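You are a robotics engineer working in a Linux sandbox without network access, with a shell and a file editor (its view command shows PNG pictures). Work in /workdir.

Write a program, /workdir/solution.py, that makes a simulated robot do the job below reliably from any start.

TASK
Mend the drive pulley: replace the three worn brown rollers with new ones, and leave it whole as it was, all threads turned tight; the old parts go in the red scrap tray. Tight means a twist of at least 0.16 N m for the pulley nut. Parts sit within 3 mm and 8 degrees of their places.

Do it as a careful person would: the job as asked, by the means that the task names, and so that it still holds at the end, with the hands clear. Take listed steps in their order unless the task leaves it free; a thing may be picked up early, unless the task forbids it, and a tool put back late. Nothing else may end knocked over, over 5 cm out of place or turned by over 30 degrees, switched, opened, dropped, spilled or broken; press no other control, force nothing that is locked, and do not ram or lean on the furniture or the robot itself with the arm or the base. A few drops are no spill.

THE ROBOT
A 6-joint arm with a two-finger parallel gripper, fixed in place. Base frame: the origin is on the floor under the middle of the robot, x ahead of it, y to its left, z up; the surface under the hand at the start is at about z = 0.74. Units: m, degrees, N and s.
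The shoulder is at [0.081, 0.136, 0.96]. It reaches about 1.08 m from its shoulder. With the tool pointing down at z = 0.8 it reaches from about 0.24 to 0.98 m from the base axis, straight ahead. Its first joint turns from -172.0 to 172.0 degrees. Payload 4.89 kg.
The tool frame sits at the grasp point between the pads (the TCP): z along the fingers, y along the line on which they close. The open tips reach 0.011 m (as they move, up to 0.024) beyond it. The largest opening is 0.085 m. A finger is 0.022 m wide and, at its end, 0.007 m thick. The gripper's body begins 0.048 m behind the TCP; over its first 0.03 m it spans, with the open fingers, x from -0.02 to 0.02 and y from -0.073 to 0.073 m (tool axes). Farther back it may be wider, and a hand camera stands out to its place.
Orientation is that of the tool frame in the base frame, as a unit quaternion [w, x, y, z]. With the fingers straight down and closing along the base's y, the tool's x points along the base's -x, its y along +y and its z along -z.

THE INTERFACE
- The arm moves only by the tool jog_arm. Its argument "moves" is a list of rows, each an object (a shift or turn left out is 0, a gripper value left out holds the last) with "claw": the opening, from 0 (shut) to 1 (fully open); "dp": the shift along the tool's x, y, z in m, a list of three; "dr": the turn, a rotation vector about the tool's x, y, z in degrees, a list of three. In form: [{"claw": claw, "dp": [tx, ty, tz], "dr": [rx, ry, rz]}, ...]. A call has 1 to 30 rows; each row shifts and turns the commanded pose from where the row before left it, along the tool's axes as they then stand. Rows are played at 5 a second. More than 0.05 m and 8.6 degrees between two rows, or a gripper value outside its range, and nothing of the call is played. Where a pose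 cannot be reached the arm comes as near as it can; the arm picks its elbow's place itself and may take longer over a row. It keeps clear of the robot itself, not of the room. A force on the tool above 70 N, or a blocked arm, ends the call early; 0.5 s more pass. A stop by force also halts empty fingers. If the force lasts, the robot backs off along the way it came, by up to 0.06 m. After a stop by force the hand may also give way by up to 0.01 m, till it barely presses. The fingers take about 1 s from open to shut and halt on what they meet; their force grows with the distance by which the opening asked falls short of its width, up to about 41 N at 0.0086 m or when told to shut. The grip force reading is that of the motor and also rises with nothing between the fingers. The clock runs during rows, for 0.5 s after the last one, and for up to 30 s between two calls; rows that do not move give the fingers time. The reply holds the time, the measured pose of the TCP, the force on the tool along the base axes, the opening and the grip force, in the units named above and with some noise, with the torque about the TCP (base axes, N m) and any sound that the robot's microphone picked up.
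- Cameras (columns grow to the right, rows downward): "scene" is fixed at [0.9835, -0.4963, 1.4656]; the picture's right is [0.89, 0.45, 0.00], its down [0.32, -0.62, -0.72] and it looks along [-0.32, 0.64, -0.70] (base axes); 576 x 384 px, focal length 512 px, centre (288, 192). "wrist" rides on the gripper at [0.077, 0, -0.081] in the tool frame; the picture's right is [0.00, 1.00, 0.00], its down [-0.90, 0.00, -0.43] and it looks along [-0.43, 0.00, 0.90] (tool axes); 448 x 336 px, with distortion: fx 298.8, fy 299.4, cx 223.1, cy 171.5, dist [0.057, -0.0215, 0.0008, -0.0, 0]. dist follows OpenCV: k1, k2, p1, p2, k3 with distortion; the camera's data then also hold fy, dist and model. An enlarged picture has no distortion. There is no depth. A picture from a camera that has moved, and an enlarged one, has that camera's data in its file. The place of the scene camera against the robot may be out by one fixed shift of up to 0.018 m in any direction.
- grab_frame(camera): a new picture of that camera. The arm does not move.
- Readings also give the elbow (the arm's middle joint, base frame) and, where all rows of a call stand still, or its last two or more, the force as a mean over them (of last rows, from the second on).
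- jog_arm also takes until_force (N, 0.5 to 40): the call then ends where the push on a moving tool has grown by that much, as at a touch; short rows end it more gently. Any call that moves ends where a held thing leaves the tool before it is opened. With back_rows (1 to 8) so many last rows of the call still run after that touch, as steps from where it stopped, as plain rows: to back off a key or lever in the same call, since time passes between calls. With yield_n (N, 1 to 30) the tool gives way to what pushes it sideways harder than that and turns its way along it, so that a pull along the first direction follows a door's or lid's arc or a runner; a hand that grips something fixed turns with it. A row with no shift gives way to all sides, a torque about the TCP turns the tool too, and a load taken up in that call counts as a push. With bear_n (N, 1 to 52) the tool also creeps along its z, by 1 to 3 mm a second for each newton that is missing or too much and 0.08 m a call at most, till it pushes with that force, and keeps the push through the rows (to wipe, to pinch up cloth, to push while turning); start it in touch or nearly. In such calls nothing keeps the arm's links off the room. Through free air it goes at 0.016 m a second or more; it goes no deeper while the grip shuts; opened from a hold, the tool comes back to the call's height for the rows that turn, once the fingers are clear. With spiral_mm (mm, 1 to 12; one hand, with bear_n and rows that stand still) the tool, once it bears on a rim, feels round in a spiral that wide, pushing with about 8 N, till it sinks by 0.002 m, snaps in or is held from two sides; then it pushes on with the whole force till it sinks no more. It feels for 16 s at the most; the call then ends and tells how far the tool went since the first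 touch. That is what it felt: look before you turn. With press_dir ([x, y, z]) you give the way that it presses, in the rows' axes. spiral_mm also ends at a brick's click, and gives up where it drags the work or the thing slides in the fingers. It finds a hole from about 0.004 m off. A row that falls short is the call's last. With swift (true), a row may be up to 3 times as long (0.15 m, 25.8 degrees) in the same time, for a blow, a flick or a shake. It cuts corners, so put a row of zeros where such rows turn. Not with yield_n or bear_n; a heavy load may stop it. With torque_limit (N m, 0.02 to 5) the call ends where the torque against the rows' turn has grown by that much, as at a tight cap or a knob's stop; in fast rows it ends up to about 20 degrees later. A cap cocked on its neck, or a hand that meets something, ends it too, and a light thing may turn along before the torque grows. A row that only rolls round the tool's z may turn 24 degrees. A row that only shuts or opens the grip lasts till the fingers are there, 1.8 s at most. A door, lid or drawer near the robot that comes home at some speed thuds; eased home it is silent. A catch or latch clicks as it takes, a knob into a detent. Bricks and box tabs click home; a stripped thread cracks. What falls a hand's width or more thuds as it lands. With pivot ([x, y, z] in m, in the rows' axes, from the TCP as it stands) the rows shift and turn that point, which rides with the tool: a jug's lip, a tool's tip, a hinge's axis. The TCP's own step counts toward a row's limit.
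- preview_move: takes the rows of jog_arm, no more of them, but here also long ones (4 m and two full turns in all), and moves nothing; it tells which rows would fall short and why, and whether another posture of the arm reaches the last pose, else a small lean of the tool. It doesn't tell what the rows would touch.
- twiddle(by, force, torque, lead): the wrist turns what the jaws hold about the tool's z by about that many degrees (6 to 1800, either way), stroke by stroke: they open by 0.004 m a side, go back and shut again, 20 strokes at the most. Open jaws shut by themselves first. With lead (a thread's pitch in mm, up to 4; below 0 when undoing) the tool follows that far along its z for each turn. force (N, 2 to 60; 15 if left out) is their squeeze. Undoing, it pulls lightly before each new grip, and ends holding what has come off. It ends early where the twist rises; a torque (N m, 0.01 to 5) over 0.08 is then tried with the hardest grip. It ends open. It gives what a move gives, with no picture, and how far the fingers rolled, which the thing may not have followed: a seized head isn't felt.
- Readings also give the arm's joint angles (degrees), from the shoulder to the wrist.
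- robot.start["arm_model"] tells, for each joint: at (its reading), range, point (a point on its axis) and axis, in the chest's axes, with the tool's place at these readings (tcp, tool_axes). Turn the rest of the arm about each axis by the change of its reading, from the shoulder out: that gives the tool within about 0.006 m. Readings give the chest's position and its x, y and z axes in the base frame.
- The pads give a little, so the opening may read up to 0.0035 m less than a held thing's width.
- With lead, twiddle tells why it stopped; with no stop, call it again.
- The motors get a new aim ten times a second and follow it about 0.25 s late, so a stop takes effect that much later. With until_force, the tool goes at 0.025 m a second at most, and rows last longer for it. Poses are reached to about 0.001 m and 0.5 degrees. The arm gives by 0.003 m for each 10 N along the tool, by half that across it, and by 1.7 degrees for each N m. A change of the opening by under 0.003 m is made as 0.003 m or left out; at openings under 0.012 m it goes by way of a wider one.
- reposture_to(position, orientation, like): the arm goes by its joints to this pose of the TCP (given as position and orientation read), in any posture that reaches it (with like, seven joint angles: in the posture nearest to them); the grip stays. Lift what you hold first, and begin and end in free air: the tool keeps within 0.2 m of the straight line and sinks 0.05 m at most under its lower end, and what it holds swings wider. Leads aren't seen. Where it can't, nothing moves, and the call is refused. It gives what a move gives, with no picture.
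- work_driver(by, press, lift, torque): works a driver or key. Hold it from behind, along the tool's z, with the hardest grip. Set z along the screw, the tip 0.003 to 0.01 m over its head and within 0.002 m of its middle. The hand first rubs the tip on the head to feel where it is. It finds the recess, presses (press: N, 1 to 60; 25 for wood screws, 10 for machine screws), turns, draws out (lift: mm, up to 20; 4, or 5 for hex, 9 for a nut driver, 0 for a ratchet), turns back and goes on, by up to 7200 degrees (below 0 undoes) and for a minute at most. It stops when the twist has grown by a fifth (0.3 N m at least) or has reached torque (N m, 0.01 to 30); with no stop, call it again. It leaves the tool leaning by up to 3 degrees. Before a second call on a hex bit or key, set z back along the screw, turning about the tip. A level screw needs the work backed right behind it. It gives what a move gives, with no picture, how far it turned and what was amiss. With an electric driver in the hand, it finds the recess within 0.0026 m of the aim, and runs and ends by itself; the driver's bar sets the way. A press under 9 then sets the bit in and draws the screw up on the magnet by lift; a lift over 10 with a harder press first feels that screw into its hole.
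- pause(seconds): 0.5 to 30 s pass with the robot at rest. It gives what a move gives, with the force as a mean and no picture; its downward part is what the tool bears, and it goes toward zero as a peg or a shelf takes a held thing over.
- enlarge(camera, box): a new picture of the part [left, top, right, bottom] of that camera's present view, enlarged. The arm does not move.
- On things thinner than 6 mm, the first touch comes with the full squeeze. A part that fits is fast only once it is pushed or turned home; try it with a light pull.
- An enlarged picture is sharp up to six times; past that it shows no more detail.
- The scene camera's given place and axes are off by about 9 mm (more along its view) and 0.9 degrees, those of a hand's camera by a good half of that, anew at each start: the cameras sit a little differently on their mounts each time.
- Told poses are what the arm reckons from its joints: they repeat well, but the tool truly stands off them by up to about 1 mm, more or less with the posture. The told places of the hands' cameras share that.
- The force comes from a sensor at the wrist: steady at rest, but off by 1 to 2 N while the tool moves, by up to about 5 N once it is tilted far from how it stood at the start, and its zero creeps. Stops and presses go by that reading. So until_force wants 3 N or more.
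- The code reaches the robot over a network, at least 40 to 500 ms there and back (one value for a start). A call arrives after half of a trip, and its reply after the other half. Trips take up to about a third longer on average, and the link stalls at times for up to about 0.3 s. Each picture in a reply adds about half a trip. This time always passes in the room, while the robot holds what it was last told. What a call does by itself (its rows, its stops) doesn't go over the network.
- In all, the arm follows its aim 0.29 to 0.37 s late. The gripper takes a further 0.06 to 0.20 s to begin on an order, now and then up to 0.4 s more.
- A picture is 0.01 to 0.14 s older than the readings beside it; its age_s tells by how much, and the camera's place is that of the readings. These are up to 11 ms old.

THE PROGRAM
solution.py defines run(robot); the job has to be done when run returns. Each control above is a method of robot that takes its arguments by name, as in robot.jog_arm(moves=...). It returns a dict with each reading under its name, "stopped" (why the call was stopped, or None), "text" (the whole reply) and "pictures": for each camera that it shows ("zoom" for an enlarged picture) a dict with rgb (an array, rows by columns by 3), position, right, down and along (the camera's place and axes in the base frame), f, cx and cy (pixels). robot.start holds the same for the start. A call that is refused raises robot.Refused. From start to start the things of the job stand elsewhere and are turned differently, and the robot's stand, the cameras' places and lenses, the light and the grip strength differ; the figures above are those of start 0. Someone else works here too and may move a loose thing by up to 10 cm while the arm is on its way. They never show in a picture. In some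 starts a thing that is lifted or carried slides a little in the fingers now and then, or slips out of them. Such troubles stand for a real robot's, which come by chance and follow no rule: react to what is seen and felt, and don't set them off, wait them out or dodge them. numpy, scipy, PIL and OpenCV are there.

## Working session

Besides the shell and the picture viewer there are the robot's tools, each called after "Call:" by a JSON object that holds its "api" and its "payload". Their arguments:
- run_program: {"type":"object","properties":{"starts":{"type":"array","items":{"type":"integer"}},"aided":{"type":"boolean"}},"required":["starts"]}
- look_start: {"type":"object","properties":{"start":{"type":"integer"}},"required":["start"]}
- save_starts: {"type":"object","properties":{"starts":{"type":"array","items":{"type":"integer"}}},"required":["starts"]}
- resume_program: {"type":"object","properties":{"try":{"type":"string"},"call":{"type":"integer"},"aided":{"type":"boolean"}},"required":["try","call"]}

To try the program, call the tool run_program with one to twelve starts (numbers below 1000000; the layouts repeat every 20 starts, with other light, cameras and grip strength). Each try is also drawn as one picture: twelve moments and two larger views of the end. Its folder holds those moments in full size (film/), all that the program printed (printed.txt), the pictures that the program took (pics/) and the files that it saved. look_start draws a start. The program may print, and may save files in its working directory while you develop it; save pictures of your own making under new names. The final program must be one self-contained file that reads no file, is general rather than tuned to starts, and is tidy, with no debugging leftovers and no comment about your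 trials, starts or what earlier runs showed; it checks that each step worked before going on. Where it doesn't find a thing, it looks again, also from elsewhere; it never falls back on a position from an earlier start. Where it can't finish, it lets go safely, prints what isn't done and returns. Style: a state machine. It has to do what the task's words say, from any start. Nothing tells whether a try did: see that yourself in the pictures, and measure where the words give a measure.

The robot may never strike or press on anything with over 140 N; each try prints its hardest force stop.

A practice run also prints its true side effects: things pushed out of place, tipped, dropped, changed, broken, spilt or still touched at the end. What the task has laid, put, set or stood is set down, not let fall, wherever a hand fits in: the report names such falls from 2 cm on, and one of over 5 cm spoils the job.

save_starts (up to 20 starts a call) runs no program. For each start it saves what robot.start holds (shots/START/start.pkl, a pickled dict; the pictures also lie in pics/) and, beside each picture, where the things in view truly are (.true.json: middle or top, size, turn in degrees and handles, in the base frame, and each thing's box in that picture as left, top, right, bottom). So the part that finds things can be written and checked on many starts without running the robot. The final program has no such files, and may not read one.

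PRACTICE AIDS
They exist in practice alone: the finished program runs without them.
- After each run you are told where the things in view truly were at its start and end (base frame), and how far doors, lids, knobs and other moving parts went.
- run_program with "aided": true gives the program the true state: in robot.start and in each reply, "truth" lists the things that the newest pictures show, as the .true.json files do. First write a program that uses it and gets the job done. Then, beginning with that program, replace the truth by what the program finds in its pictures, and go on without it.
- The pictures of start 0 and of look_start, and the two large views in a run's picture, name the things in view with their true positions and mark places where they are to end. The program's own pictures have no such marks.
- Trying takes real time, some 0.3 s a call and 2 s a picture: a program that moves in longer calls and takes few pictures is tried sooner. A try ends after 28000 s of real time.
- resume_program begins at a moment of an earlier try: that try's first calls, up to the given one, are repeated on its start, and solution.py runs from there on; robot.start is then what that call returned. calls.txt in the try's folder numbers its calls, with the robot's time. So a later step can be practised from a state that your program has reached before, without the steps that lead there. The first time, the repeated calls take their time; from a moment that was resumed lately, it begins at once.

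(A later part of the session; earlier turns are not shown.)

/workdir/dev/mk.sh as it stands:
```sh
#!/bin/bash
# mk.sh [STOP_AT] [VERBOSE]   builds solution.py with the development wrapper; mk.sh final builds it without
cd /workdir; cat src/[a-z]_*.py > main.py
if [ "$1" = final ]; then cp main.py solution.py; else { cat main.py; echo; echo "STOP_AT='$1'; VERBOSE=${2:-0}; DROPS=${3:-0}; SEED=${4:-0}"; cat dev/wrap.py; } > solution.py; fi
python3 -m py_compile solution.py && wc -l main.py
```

```bash
cd /workdir; r=$(ls runs | tail -1); echo $r; awk '/CHECK_ROLLERS/{f=1} f' runs/$r/log.txt | grep -v "^      c" | cut -c1-150 | head -90
```

```text
037_start210
456s c36 CHECK_ROLLERS  w 28.9 z 809.8 roll 2 F 0.0 T 0.0
    s40 white roller cov 0.95 at[545.2 -337.8 785.9] d[0.1 0.6 0.0] yaw -90.3 axis[-1.00 0.01 -0.00] err[0.2 0.2 -0.1] yaw 89 tilt 90
    s40 white roller cov 0.88 at[547.4 -338.5 787.9] d[2.2 -0.0 -0.0] yaw -90.8 axis[-0.95 0.01 -0.31] err[2.4 -0.5 1.9] yaw 89 tilt 90
    s41 white roller cov 0.68 at[517.1 -383.5 785.9] d[-1.3 1.4 0.0] yaw 28.7 axis[0.48 -0.88 0.00] err[0.1 0.5 -2.1] yaw -150 tilt 107
    s41 white roller cov 0.98 at[517.5 -384.0 788.0] d[-0.8 0.9 0.1] yaw 29.9 axis[0.48 -0.83 0.30] err[0.5 -0.0 -0.0] yaw -150 tilt 107
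    s42 white roller cov 0.89 at[572.4 -384.9 785.9] d[0.3 -0.0 0.0] yaw 150.2 axis[0.50 0.87 0.00] err[0.4 0.1 -0.1] yaw -30 tilt 90
    s42 white roller cov 0.84 at[570.4 -386.1 787.8] d[-1.6 -1.2 -0.1] yaw 148.8 axis[0.50 0.82 -0.29] err[-1.6 -1.1 1.8] yaw -30 tilt 90
    s45 white roller cov 0.72 at[516.9 -381.5 785.9] d[-1.4 3.5 -0.0] yaw 29.5 axis[0.49 -0.87 -0.00] err[-0.1 2.5 -2.1] yaw -150 tilt 107
    s45 white roller cov 0.92 at[516.8 -383.8 788.3] d[-1.5 1.1 0.4] yaw 29.9 axis[0.48 -0.83 0.28] err[-0.2 0.2 0.3] yaw -150 tilt 107
    s48 white roller cov 0.68 at[517.9 -384.8 785.9] d[-0.5 0.1 0.0] yaw 30.6 axis[0.51 -0.86 -0.00] err[0.9 -0.8 -2.1] yaw -150 tilt 107
    s48 white roller cov 0.96 at[517.0 -383.5 788.1] d[-1.3 1.5 0.1] yaw 30.1 axis[0.48 -0.83 0.27] err[0.0 0.5 0.1] yaw -150 tilt 107
467s c48 LOCATE white roller to the pulley w 85.1 z 899.7 roll -60 F -0.3 T 0.02
    s50 white roller cov 0.78 at[516.3 -381.7 785.9] d[-0.2 -0.0 0.0] yaw 31.8 axis[0.53 -0.85 0.00] err[-0.7 2.3 -2.1] yaw -150 tilt 107
    s51 white roller cov 0.57 at[522.2 -343.5 796.4] d[-2.5 -2.3 2.9] yaw 48.6 axis[0.66 0.75 0.02] err[-22.8 -5.5 10.4] yaw 89 tilt 90
    s51 white roller cov 0.60 at[523.6 -344.3 796.7] d[-0.4 0.4 0.3] yaw 50.9 axis[0.63 0.78 0.02] err[-21.4 -6.3 10.7] yaw 89 tilt 90
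    s51 white roller cov 0.61 at[522.0 -341.0 794.6] d[-2.6 0.2 1.2] yaw 120.0 axis[-0.48 0.82 0.31] err[-23.0 -3.0 8.6] yaw 89 tilt 90
    s51 white roller cov 0.55 at[521.8 -340.6 792.2] d[0.2 0.7 -2.4] yaw 120.0 axis[-0.49 0.81 0.32] err[-23.2 -2.6 6.2] yaw 89 tilt 90
    s51 white roller cov 0.46 at[524.5 -342.9 787.1] d[-1.8 -4.5 2.7] yaw 59.3 axis[0.51 0.86 0.01] err[-20.5 -4.9 1.1] yaw 89 tilt 90
    s51 white roller cov 0.49 at[524.3 -343.1 787.7] d[-0.2 -0.3 0.5] yaw 58.6 axis[0.52 0.85 0.01] err[-20.7 -5.1 1.7] yaw 89 tilt 90
    s51 white roller cov 0.63 at[530.0 -339.9 787.7] d[3.7 -1.5 3.3] yaw -30.0 axis[0.79 -0.45 0.41] err[-15.0 -1.9 1.7] yaw 89 tilt 90
    s51 white roller cov 0.61 at[529.6 -340.3 789.1] d[-0.4 -0.4 1.4] yaw -30.0 axis[0.80 -0.44 0.40] err[-15.4 -2.3 3.1] yaw 89 tilt 90
    s52 white roller cov 0.42 at[552.4 -367.3 796.2] d[5.6 1.2 2.8] yaw -56.4 axis[-0.56 0.83 -0.00] err[-19.6 17.7 10.2] yaw -30 tilt 90
    s52 white roller cov 0.38 at[552.5 -367.5 796.5] d[0.3 0.1 0.3] yaw -55.2 axis[-0.57 0.82 -0.00] err[-19.5 17.5 10.5] yaw -30 tilt 90
    s52 white roller cov 0.54 at[542.2 -364.8 797.4] d[-4.6 3.6 3.9] yaw -0.1 axis[0.93 -0.08 0.35] err[-2.8 -26.8 11.4] yaw 89 tilt 90
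    s52 white roller cov 0.58 at[542.5 -364.4 795.3] d[0.6 0.7 -2.0] yaw 0.3 axis[0.94 -0.08 0.32] err[-2.5 -26.4 9.3] yaw 89 tilt 90
    s52 white roller cov 0.29 at[546.4 -373.8 786.9] d[-3.3 -6.6 2.5] yaw 105.9 axis[-0.27 0.96 0.00] err[-25.6 11.2 0.9] yaw -30 tilt 90
    s52 white roller cov 0.29 at[546.7 -367.4 787.5] d[-3.0 -0.2 3.1] yaw 120.0 axis[-0.21 0.36 0.91] err[1.7 -29.4 1.5] yaw 89 tilt 90
470s c52 APPROACH white roller to the pulley w 85.1 z 875.8 roll -60 F -0.6 T 0.03
    joint at[517.2 -383.5 787.4] yaw -60.0 axis[0.48 -0.83 0.27] err[0.2 0.5 -0.6] yaw -150 tilt 107 cov 0.85
    s50 first
479s c54 GRASP white roller to the pulley w 18.1 z 860.3 roll -84 F -0.3 T 0.03
    feel hold cost 768 room 0.6 w 19.5 depth -1.0
    feel left None off[0.3 -0.3 0.9] F 0.2
500s c59 CARRY white roller to the pulley w 15.2 z 826.9 roll -67 F -0.8 T -0.04
505s c61 SET_DOWN white roller to the pulley w 15.2 z 805.5 roll -9 F -0.5 T 0.03
    feel left -1.3 off[-0.3 0.0 -1.3] F 0.7
510s c63 RELEASE white roller to the pulley w 15.2 z 776.5 roll -9 F 0.7 T 0.04
512s c65 LOCATE white roller to the pulley w 23.9 z 805.9 roll -9 F -0.8 T 0.01
    s68 white roller cov 0.52 at[628.7 -284.2 750.3] d[-3.1 2.1 0.0] yaw -66.8 axis[0.84 -0.46 0.28] err[-0.3 -1.2 0.3] yaw 151 tilt 90
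    s69 white roller cov 0.95 at[629.5 -282.3 750.1] d[2.7 0.4 2.7] yaw -119.3 axis[0.49 0.87 -0.02] err[0.5 0.7 0.1] yaw 151 tilt 90
    s69 white roller cov 0.98 at[629.4 -282.6 751.3] d[0.0 0.2 1.2] yaw -119.2 axis[0.49 0.87 -0.02] err[0.4 0.4 1.3] yaw 151 tilt 90
516s c69 APPROACH white roller to the pulley w 84.7 z 876.3 roll 100 F -0.7 T 0.02
    joint at[629.4 -282.6 750.8] yaw -118.6 axis[0.50 0.87 -0.02] err[0.4 0.4 0.8] yaw 151 tilt 90 cov 0.88
    s69 first
521s c71 GRASP white roller to the pulley w 18.1 z 804.5 roll -9 F 0.1 T 0.04
    feel left None off[-0.1 0.4 0.6] F -0.4
527s c74 CARRY white roller to the pulley w 15.2 z 774.1 roll -8 F -0.4 T 0.03
532s c76 ALIGN white roller to the pulley w 15.2 z 836.9 roll -83 F -0.2 T 0.02
    s77 white roller cov 0.62 at[518.4 -385.1 813.5] d[-0.5 -0.0 -0.0] yaw 115.2 axis[-0.50 0.87 0.00] err[-0.6 -0.1 0.5] yaw -150 tilt 89
532s c77 FIT_IN white roller to the pulley w 15.2 z 836.9 roll -83 F -0.2 T 0.02
    feel left 0.7 off[-0.6 -0.4 0.7] F 0.7
537s c79 RELEASE white roller to the pulley w 15.2 z 810.0 roll -83 F 0.7 T 0.02
    s82 white roller cov 1.00 at[518.7 -384.2 785.9] d[1.0 1.0 0.0] yaw 114.5 axis[-0.51 0.86 0.00] err[-0.3 0.8 -0.1] yaw -150 tilt 90
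540s c82 CHECK_ROLLERS  w 19.9 z 859.8 roll -83 F -1.6 T 0.0
    s85 white roller cov 0.89 at[544.4 -337.8 785.9] d[-0.8 0.6 0.0] yaw -90.7 axis[-1.00 0.01 -0.00] err[-0.6 0.2 -0.1] yaw 89 tilt 90
    s85 white roller cov 0.80 at[547.0 -339.5 787.8] d[1.8 -1.1 -0.1] yaw -91.5 axis[-0.95 0.03 -0.31] err[2.0 -1.5 1.8] yaw 89 tilt 90
    s86 white roller cov 0.95 at[518.6 -384.4 785.9] d[0.3 0.6 0.0] yaw 30.1 axis[0.50 -0.87 -0.00] err[-0.4 0.6 -0.1] yaw -150 tilt 90
    s86 white roller cov 0.88 at[517.7 -382.7 787.7] d[-0.6 2.2 -0.3] yaw 29.8 axis[0.48 -0.84 -0.27] err[-1.3 2.3 1.7] yaw -150 tilt 90
    s87 white roller cov 0.95 at[572.0 -385.0 785.9] d[-0.0 -0.1 0.0] yaw 150.2 axis[0.50 0.87 0.00] err[-0.0 -0.0 -0.1] yaw -30 tilt 90
    s87 white roller cov 0.74 at[572.2 -382.9 787.9] d[0.1 2.0 0.0] yaw 151.0 axis[0.46 0.83 0.30] err[0.2 2.1 1.9] yaw -30 tilt 90
543s c87 LOCATE ramp plate to the pulley w 85.1 z 899.5 roll -83 F -0.5 T 0.01
END t 542.6 calls 87
```

```bash
cd /workdir; grep -n -B8 -A4 "limit at 70" runs/037_start210/log.txt | cut -c1-220; grep -l "limit at 70" runs/0[23]*/log.txt
```

```text
17-    joint at[546.3 -401.3 788.2] yaw 178.5 axis[-0.81 -0.21 0.55] err[0.3 0.7 0.2] yaw -91 tilt 126 cov 0.91
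18-    s7 first
19-385s c9 GRASP worn roller to the tray w 23.6 z 857.2 roll -76 F -0.1 T -0.01
20-    feel hold cost 894 room -0.6 w 21.0 depth -3.5
21-      c10 t393.2 jog5 p[527.8 -415.9 855.3] j7 -63.6 F[0.1 0.5 -1.0] Tz -0.03 w 23.6 
22-      c11 t395.4 jog7 p[536.1 -409.9 830.0] j7 -62.6 F[0.3 -0.1 -0.9] Tz -0.01 w 23.6 
23-      c12 t398.0 jog8 p[540.6 -407.8 817.8] j7 -62.1 F[0.2 0.6 0.2] Tz -0.03 w 23.6 stopped in row 8: the force on the tool changed by as much as was asked; the commanded pose now lies on the ro
24-    feel left 2.9 off[-1.1 -0.7 2.6] F 0.2
25:      c13 t399.7 jog1 p[540.0 -407.9 819.9] j7 -62.2 F[0.4 0.0 -0.5] Tz -0.01 w 0.0 stopped in row 1: the force on the tool passed its limit at 70 N (the readings are from after the stop); the c
26-      c14 t401.1 jog1 p[540.0 -407.9 819.9] j7 -62.2 F[0.9 0.0 -0.3] Tz -0.01 w 24.9 
27-      c15 t402.1 jog1 p[526.5 -416.4 856.8] j7 -63.8 F[0.0 1.0 -1.3] Tz -0.08 w 24.9 
28-402s c15 LOCATE worn roller to the tray w 24.9 z 856.8 roll -64 F -1.3 T -0.08
29-      c16 t405.6 jog13 p[500.7 -426.1 875.4] j7 100.1 F[-0.3 0.1 -0.1] Tz 0.01 w 85.1 
runs/032_start120/log.txt
runs/037_start210/log.txt
```

```bash
cd /workdir; dev/mk.sh none 1 0.3 1; awk 'length>120{print FILENAME": "FNR}' src/*.py; cp -r src src_v037
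```

```text
1658 main.py
```

Call:
{"api": "run_program", "payload": {"starts": [218,219,220,221,222,223,224,225], "aided": true}}

```text
start 218: the program ran to its end; ended at 845 s after 430 calls; force stops 0; side effects: none; picture: runs/038_start218/film.png
truly, at the start (base frame, m): new blue roller middle [0.295, -0.629, 0.756], turned 125.0 degrees; new blue roller middle [0.259, -0.655, 0.756], turned 125.0 degrees; new blue roller middle [0.223, -0.68, 0.756], turned 125.0 degrees; ramp plate middle [0.123, -0.788, 0.804], turned -135.0 degrees; spacer ring middle [0.124, -0.788, 0.817], turned -135.0 degrees; pulley nut middle [0.124, -0.788, 0.829], turned -135.0 degrees; red scrap tray top [0.034, -0.919, 0.744], turned -120.0 degrees
truly, at the end (base frame, m): ramp plate middle [0.123, -0.788, 0.804], turned -136.0 degrees; pulley nut middle [0.124, -0.788, 0.829], turned 25.0 degrees; worn brown roller middle [0.018, -0.908, 0.754], turned 90.0 degrees; worn brown roller middle [0.037, -0.864, 0.754], turned 81.0 degrees; worn brown roller middle [0.065, -0.907, 0.751], turned -115.0 degrees; red scrap tray top [0.034, -0.919, 0.744], turned -120.0 degrees; red scrap tray middle [0.034, -0.919, 0.754], turned -120.0 degrees; roller board middle [0.311, -0.728, 0.745], turned -145.0 degrees
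285s c133 AFTER_SLIP worn roller to the tray w 0.0 z 905.7 roll -20 F -0.1 T -0.02
457s c208 AFTER_SLIP worn roller to the tray w 0.0 z 840.2 roll -11 F 0.4 T -0.01
517s c241 AFTER_SLIP new roller to the pulley w 0.0 z 858.3 roll -33 F -0.4 T -0.02
566s c270 AFTER_SLIP new roller to the pulley w 0.0 z 816.4 roll -31 F -0.2 T -0.02
618s c302 AFTER_SLIP new roller to the pulley w 0.0 z 876.5 roll 11 F 0.0 T -0.02
692s c352 AFTER_SLIP spacer ring to the pulley w 0.0 z 875.5 roll -5 F 0.4 T -0.04
Done: the worn rollers are in the tray, the new ones are in, and the pulley nut is tight.
END t 844.6 bench 739.82 calls 430

start 219: the program ran to its end; ended at 915 s after 421 calls; force stops 0; side effects: none; picture: runs/038_start219/film.png
truly, at the start (base frame, m): new blue roller middle [0.537, -0.166, 0.756], turned 170.0 degrees; new blue roller middle [0.53, -0.21, 0.756], turned 170.0 degrees; new blue roller middle [0.523, -0.253, 0.756], turned 170.0 degrees; white roller middle [0.545, -0.339, 0.786], turned 90.0 degrees; ramp plate middle [0.545, -0.37, 0.804], turned -90.0 degrees; spacer ring middle [0.545, -0.37, 0.817], turned -90.0 degrees; pulley nut middle [0.545, -0.37, 0.829], turned -90.0 degrees; worn brown roller middle [0.518, -0.354, 0.786], turned 150.0 degrees; red scrap tray top [0.603, -0.538, 0.744], turned -72.0 degrees; red scrap tray middle [0.603, -0.538, 0.754], turned -72.0 degrees; roller board middle [0.618, -0.225, 0.745], turned -100.0 degrees
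truly, at the end (base frame, m): new blue roller middle [0.518, -0.355, 0.786], turned 150.0 degrees; white roller middle [0.546, -0.339, 0.786], turned 90.0 degrees; ramp plate middle [0.544, -0.369, 0.804], turned -90.0 degrees; spacer ring middle [0.544, -0.369, 0.817], turned -91.0 degrees; pulley nut middle [0.545, -0.37, 0.829], turned 70.0 degrees; worn brown roller middle [0.618, -0.531, 0.754], turned -60.0 degrees; worn brown roller middle [0.576, -0.516, 0.754], turned -60.0 degrees; worn brown roller middle [0.61, -0.504, 0.754], turned 120.0 degrees; red scrap tray top [0.603, -0.538, 0.744], turned -72.0 degrees; red scrap tray middle [0.603, -0.538, 0.754], turned -72.0 degrees; roller board middle [0.619, -0.225, 0.745], turned -100.0 degrees
432s c207 AFTER_SLIP new roller to the pulley w 0.0 z 837.2 roll 38 F 0.4 T 0.01
711s c317 AFTER_SLIP ramp plate to the pulley w 0.0 z 855.0 roll -14 F 0.3 T 0.01
782s c358 AFTER_SLIP pulley nut to the pulley w 0.0 z 832.9 roll -3 F 0.1 T 0.01
Done: the worn rollers are in the tray, the new ones are in, and the pulley nut is tight.
END t 915.1 bench 739.22 calls 421

start 220: the program ran to its end; ended at 707 s after 374 calls; force stops 0; side effects: none; picture: runs/038_start220/film.png
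truly, at the start (base frame, m): new blue roller middle [0.526, 0.21, 0.756], turned -140.0 degrees; new blue roller middle [0.554, 0.176, 0.756], turned -140.0 degrees; new blue roller middle [0.582, 0.142, 0.756], turned -140.0 degrees; ramp plate middle [0.647, 0.053, 0.804], turned -45.0 degrees; spacer ring middle [0.647, 0.053, 0.817], turned -45.0 degrees; pulley nut middle [0.647, 0.053, 0.829], turned -45.0 degrees; red scrap tray top [0.77, -0.112, 0.744], turned -29.0 degrees; roller board middle [0.623, 0.233, 0.745], turned -50.0 degrees; red scrap tray middle [0.77, -0.112, 0.754], turned -29.0 degrees
truly, at the end (base frame, m): ramp plate middle [0.647, 0.052, 0.804], turned -45.0 degrees; spacer ring middle [0.646, 0.053, 0.817], turned -32.0 degrees; pulley nut middle [0.647, 0.053, 0.829], turned 115.0 degrees; worn brown roller middle [0.732, -0.111, 0.754], turned -30.0 degrees; worn brown roller middle [0.75, -0.081, 0.754], turned 151.0 degrees; worn brown roller middle [0.762, -0.128, 0.754], turned 60.0 degrees; red scrap tray top [0.77, -0.112, 0.744], turned -29.0 degrees; red scrap tray middle [0.77, -0.112, 0.754], turned -29.0 degrees
288s c133 AFTER_SLIP worn roller to the tray w 0.0 z 926.3 roll -81 F -0.5 T 0.0
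332s c159 AFTER_SLIP worn roller to the tray w 0.0 z 908.1 roll -24 F -0.7 T 0.02
396s c198 AFTER_SLIP new roller to the pulley w 0.0 z 818.1 roll -34 F -0.4 T -0.01
508s c270 AFTER_SLIP ramp plate to the pulley w 0.0 z 855.7 roll -5 F 0.2 T 0.0
577s c311 AFTER_SLIP pulley nut to the pulley w 0.0 z 811.3 roll -4 F 0.1 T 0.01
Done: the worn rollers are in the tray, the new ones are in, and the pulley nut is tight.
END t 706.8 bench 739.72 calls 374

start 221: the program ran to its end; ended at 1011 s after 494 calls; force stops 0; side effects: none; picture: runs/038_start221/film.png
truly, at the start (base frame, m): new blue roller middle [0.752, -0.333, 0.756], turned 180.0 degrees; new blue roller middle [0.751, -0.377, 0.756], turned 180.0 degrees; new blue roller middle [0.751, -0.421, 0.756], turned 180.0 degrees; ramp plate middle [0.645, -0.52, 0.804], turned -90.0 degrees; spacer ring middle [0.645, -0.52, 0.817], turned -90.0 degrees; pulley nut middle [0.645, -0.52, 0.829], turned -90.0 degrees; red scrap tray top [0.738, -0.659, 0.744], turned -90.0 degrees
truly, at the end (base frame, m): ramp plate middle [0.644, -0.52, 0.804], turned -90.0 degrees; spacer ring middle [0.645, -0.519, 0.817], turned -11.0 degrees; pulley nut middle [0.645, -0.52, 0.829], turned 67.0 degrees; worn brown roller middle [0.753, -0.619, 0.754], turned -138.0 degrees; worn brown roller middle [0.72, -0.626, 0.751], turned -53.0 degrees; worn brown roller middle [0.722, -0.662, 0.754], turned 120.0 degrees; red scrap tray top [0.738, -0.659, 0.744], turned -90.0 degrees; red scrap tray middle [0.738, -0.659, 0.754], turned -90.0 degrees; roller board middle [0.841, -0.377, 0.745], turned -90.0 degrees; drive pulley leaflet middle [1.092, -0.523, 0.873], turned -94.0 degrees
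260s c120 AFTER_SLIP worn roller to the tray w 0.0 z 906.4 roll 8 F 0.3 T -0.02
356s c185 AFTER_SLIP worn roller to the tray w 0.0 z 905.8 roll 38 F -0.8 T -0.03
371s c190 AFTER_BUMP worn roller to the tray w 24.3 z 861.6 roll -28 F 0.3 T -0.03
410s c200 AFTER_SLIP worn roller to the tray w 0.0 z 819.5 roll -20 F 8.3 T -0.05
412s c201 AFTER_BUMP worn roller to the tray w 0.0 z 872.7 roll -20 F 1.2 T -0.02
501s c231 AFTER_BUMP worn roller to the tray w 24.8 z 861.0 roll -27 F 1.4 T -0.06
563s c249 AFTER_BUMP worn roller to the tray w 24.8 z 861.3 roll -27 F 1.1 T -0.02
636s c282 AFTER_SLIP new roller to the pulley w 0.0 z 857.8 roll -40 F 0.1 T -0.02
680s c310 AFTER_SLIP new roller to the pulley w 0.0 z 838.4 roll -37 F 0.4 T -0.01
792s c382 AFTER_SLIP spacer ring to the pulley w 0.0 z 876.3 roll 5 F 0.8 T 0.0
Done: the worn rollers are in the tray, the new ones are in, and the pulley nut is tight.
END t 1010.6 bench 740.02 calls 494

start 222: the program ran to its end; ended at 1106 s after 656 calls; force stops 0; side effects: vr spacer on the floor; picture: runs/038_start222/film.png
truly, at the start (base frame, m): new blue roller middle [0.556, -0.354, 0.756], turned -176.0 degrees; new blue roller middle [0.56, -0.398, 0.756], turned -176.0 degrees; new blue roller middle [0.563, -0.442, 0.756], turned -176.0 degrees; white roller middle [0.518, -0.586, 0.786], turned -150.0 degrees; ramp plate middle [0.545, -0.57, 0.804], turned -90.0 degrees; spacer ring middle [0.545, -0.57, 0.817], turned -90.0 degrees; pulley nut middle [0.545, -0.57, 0.829], turned -90.0 degrees; worn brown roller middle [0.545, -0.601, 0.786], turned -90.0 degrees; red scrap tray top [0.596, -0.742, 0.744], turned -117.0 degrees
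truly, at the end (base frame, m): new blue roller middle [0.545, -0.601, 0.786], turned 89.0 degrees; white roller middle [0.545, -0.539, 0.786], turned 90.0 degrees; white roller middle [0.518, -0.585, 0.786], turned -150.0 degrees; ramp plate middle [0.545, -0.57, 0.804], turned -90.0 degrees; pulley nut middle [0.498, -0.702, 0.746], turned -30.0 degrees; worn brown roller middle [0.566, -0.763, 0.754], turned -90.0 degrees; worn brown roller middle [0.594, -0.703, 0.754], turned -60.0 degrees; worn brown roller middle [0.579, -0.734, 0.754], turned 90.0 degrees; red scrap tray top [0.596, -0.742, 0.744], turned -117.0 degrees; roller board middle [0.649, -0.391, 0.745], turned -86.0 degrees; brass thumb nut middle [0.628, -0.247, 0.764], turned -90.0 degrees; brass thumb nut middle [0.628, -0.197, 0.764], turned -90.0 degrees; yellow air inlet middle [0.721, -0.24, 0.766], turned -90.0 degrees; nut board middle [0.673, -0.196, 0.748], turned -90.0 degrees; brass thumb nut middle [0.628, -0.147, 0.764], turned -90.0 degrees; pressure gauge middle [0.721, -0.18, 0.77], turned -90.0 degrees
212s c87 AFTER_SLIP spacer ring to the mat w 0.0 z 794.9 roll 1 F 0.2 T 0.01
250s c112 AFTER_SLIP ramp plate to the mat w 0.0 z 876.7 roll 11 F -0.8 T 0.0
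361s c177 AFTER_SLIP worn roller to the tray w 0.0 z 931.7 roll 28 F 0.0 T 0.02
424s c216 AFTER_SLIP new roller to the pulley w 0.0 z 877.6 roll -68 F -0.2 T -0.01
550s c287 AFTER_SLIP new roller to the pulley w 0.0 z 876.7 roll -8 F -0.4 T 0.01
674s c368 AFTER_SLIP spacer ring to the pulley w 0.0 z 877.2 roll 1 F 0.2 T 0.01
Not finished: too many tries at bringing the spacer ring to the pulley.
END t 1105.9 bench 740.12 calls 656

start 223: the program ran to its end; ended at 442 s after 247 calls; force stops 0; side effects: vr worn0 was dropped, not set down; picture: runs/038_start223/film.png
truly, at the start (base frame, m): new blue roller middle [0.591, -0.255, 0.756], turned -180.0 degrees; new blue roller middle [0.591, -0.299, 0.756], turned -180.0 degrees; new blue roller middle [0.591, -0.343, 0.756], turned -180.0 degrees; ramp plate middle [0.495, -0.42, 0.804], turned -90.0 degrees; spacer ring middle [0.495, -0.42, 0.817], turned -90.0 degrees; pulley nut middle [0.495, -0.42, 0.829], turned -90.0 degrees; red scrap tray top [0.541, -0.565, 0.744], turned -74.0 degrees; roller board middle [0.68, -0.299, 0.745], turned -90.0 degrees; brass thumb nut middle [0.578, -0.097, 0.764], turned -90.0 degrees; red scrap tray middle [0.541, -0.565, 0.754], turned -74.0 degrees; brass thumb nut middle [0.578, -0.047, 0.764], turned -90.0 degrees; yellow air inlet middle [0.671, -0.09, 0.766], turned -90.0 degrees
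truly, at the end (base frame, m): new blue roller middle [0.591, -0.255, 0.756], turned -180.0 degrees; new blue roller middle [0.591, -0.299, 0.756], turned -180.0 degrees; new blue roller middle [0.591, -0.343, 0.756], turned -180.0 degrees; white roller middle [0.522, -0.436, 0.786], turned -30.0 degrees; white roller middle [0.495, -0.389, 0.786], turned 90.0 degrees; white roller middle [0.468, -0.435, 0.786], turned -150.0 degrees; ramp plate middle [0.48, -0.258, 0.747], turned -90.0 degrees; spacer ring middle [0.636, -0.447, 0.746], turned -89.0 degrees; pulley nut middle [0.642, -0.516, 0.746], turned -30.0 degrees; worn brown roller middle [0.341, -0.459, 0.747], turned 115.0 degrees; worn brown roller middle [0.515, -0.538, 0.754], turned -60.0 degrees; worn brown roller middle [0.547, -0.526, 0.754], turned -30.0 degrees; red scrap tray top [0.541, -0.565, 0.744], turned -74.0 degrees; red scrap tray middle [0.541, -0.565, 0.754], turned -74.0 degrees; roller board middle [0.68, -0.299, 0.745], turned -90.0 degrees
261s c118 AFTER_SLIP worn roller to the tray w 0.0 z 931.7 roll -84 F 0.7 T -0.02
309s c146 AFTER_SLIP worn roller to the tray w 0.0 z 916.4 roll -8 F 0.4 T 0.0
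357s c174 AFTER_SLIP worn roller to the tray w 0.0 z 905.5 roll 33 F 0.5 T -0.01
Not finished: the worn roller is nowhere to be seen.
END t 441.7 bench 740.02 calls 247

start 224: the program ran to its end; ended at 720 s after 364 calls; force stops 0; side effects: none; picture: runs/038_start224/film.png
truly, at the start (base frame, m): new blue roller middle [0.708, -0.349, 0.756], turned 149.0 degrees; new blue roller middle [0.685, -0.386, 0.756], turned 149.0 degrees; new blue roller middle [0.662, -0.424, 0.756], turned 149.0 degrees; ramp plate middle [0.645, -0.57, 0.804], turned -90.0 degrees; spacer ring middle [0.645, -0.57, 0.817], turned -90.0 degrees; pulley nut middle [0.645, -0.57, 0.829], turned -90.0 degrees; red scrap tray top [0.617, -0.768, 0.744], turned -68.0 degrees; brass thumb nut middle [0.728, -0.197, 0.764], turned -90.0 degrees; brass thumb nut middle [0.728, -0.147, 0.764], turned -90.0 degrees; brass thumb nut middle [0.728, -0.247, 0.764], turned -90.0 degrees; brass thumb nut middle [0.778, -0.147, 0.764], turned -90.0 degrees; nut board middle [0.773, -0.196, 0.748], turned -90.0 degrees; pressure gauge middle [0.821, -0.18, 0.77], turned -90.0 degrees
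truly, at the end (base frame, m): ramp plate middle [0.645, -0.57, 0.804], turned -90.0 degrees; spacer ring middle [0.645, -0.57, 0.817], turned -87.0 degrees; pulley nut middle [0.645, -0.57, 0.829], turned -51.0 degrees; worn brown roller middle [0.635, -0.766, 0.754], turned -60.0 degrees; worn brown roller middle [0.59, -0.75, 0.754], turned -60.0 degrees; worn brown roller middle [0.619, -0.73, 0.754], turned 120.0 degrees; red scrap tray top [0.617, -0.768, 0.744], turned -68.0 degrees; red scrap tray middle [0.617, -0.768, 0.754], turned -68.0 degrees; roller board middle [0.762, -0.433, 0.745], turned -121.0 degrees
216s c87 AFTER_SLIP spacer ring to the mat w 0.0 z 794.0 roll 9 F 0.1 T 0.03
320s c147 AFTER_SLIP worn roller to the tray w 0.0 z 803.3 roll -1 F 0.3 T -0.01
408s c195 AFTER_SLIP new roller to the pulley w 0.0 z 857.2 roll -15 F 0.2 T -0.01
489s c242 AFTER_SLIP new roller to the pulley w 0.0 z 837.5 roll -10 F -0.3 T -0.01
Done: the worn rollers are in the tray, the new ones are in, and the pulley nut is tight.
END t 719.5 bench 739.32 calls 364

start 225: the program ran to its end; ended at 947 s after 438 calls; force stops 0; side effects: none; picture: runs/038_start225/film.png
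truly, at the start (base frame, m): new blue roller middle [0.568, -0.173, 0.756], turned 163.0 degrees; new blue roller middle [0.555, -0.215, 0.756], turned 163.0 degrees; new blue roller middle [0.542, -0.257, 0.756], turned 163.0 degrees; white roller middle [0.518, -0.385, 0.786], turned -150.0 degrees; ramp plate middle [0.545, -0.37, 0.804], turned -90.0 degrees; spacer ring middle [0.545, -0.37, 0.817], turned -90.0 degrees; pulley nut middle [0.545, -0.37, 0.829], turned -90.0 degrees; worn brown roller middle [0.545, -0.401, 0.786], turned -90.0 degrees; red scrap tray top [0.479, -0.52, 0.744], turned -54.0 degrees
truly, at the end (base frame, m): new blue roller middle [0.545, -0.401, 0.786], turned -91.0 degrees; white roller middle [0.518, -0.385, 0.786], turned -150.0 degrees; ramp plate middle [0.545, -0.369, 0.804], turned -90.0 degrees; spacer ring middle [0.545, -0.369, 0.817], turned -67.0 degrees; pulley nut middle [0.545, -0.37, 0.829], turned 131.0 degrees; worn brown roller middle [0.465, -0.532, 0.754], turned -60.0 degrees; worn brown roller middle [0.444, -0.503, 0.754], turned -60.0 degrees; worn brown roller middle [0.475, -0.486, 0.754], turned 120.0 degrees; red scrap tray top [0.479, -0.52, 0.744], turned -54.0 degrees; red scrap tray middle [0.479, -0.52, 0.754], turned -54.0 degrees; roller board middle [0.641, -0.242, 0.745], turned -107.0 degrees
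424s c186 AFTER_SLIP new roller to the pulley w 0.0 z 876.3 roll -20 F -0.6 T 0.02
503s c230 AFTER_SLIP new roller to the pulley w 0.0 z 836.2 roll 38 F -0.2 T 0.03
667s c301 AFTER_SLIP ramp plate to the pulley w 0.0 z 876.2 roll 10 F -0.2 T 0.0
777s c358 AFTER_SLIP spacer ring to the pulley w 0.0 z 833.4 roll 7 F -0.2 T 0.0
Done: the worn rollers are in the tray, the new ones are in, and the pulley nut is tight.
END t 947.0 bench 739.82 calls 438
```

```bash
cd /workdir && ls && wc -l src/*.py && cat dev/mk.sh && ls runs | tail -30
```

```text
__pycache__
dev
main.py
pics
runs
shots
solution.py
src
src_v012
src_v014
src_v025
src_v028
src_v032
src_v037
start0
  189 src/a_geometry.py
  141 src/b_parts.py
  293 src/c_vision.py
  231 src/d_robot.py
  804 src/e_job.py
 1658 total
#!/bin/bash
# mk.sh [STOP_AT] [VERBOSE]   builds solution.py with the development wrapper; mk.sh final builds it without
cd /workdir; cat src/[a-z]_*.py > main.py
if [ "$1" = final ]; then cp main.py solution.py; else { cat main.py; echo; echo "STOP_AT='$1'; VERBOSE=${2:-0}; DROPS=${3:-0}; SEED=${4:-0}"; cat dev/wrap.py; } > solution.py; fi
python3 -m py_compile solution.py && wc -l main.py
032_start125
033_start123
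034_start200
034_start201
034_start202
034_start203
034_start204
034_start205
034_start206
034_start207
034_start208
034_start209
035_start210
035_start211
035_start212
035_start213
035_start214
035_start215
035_start216
035_start217
036_start210
037_start210
038_start218
038_start219
038_start220
038_start221
038_start222
038_start223
038_start224
038_start225
```

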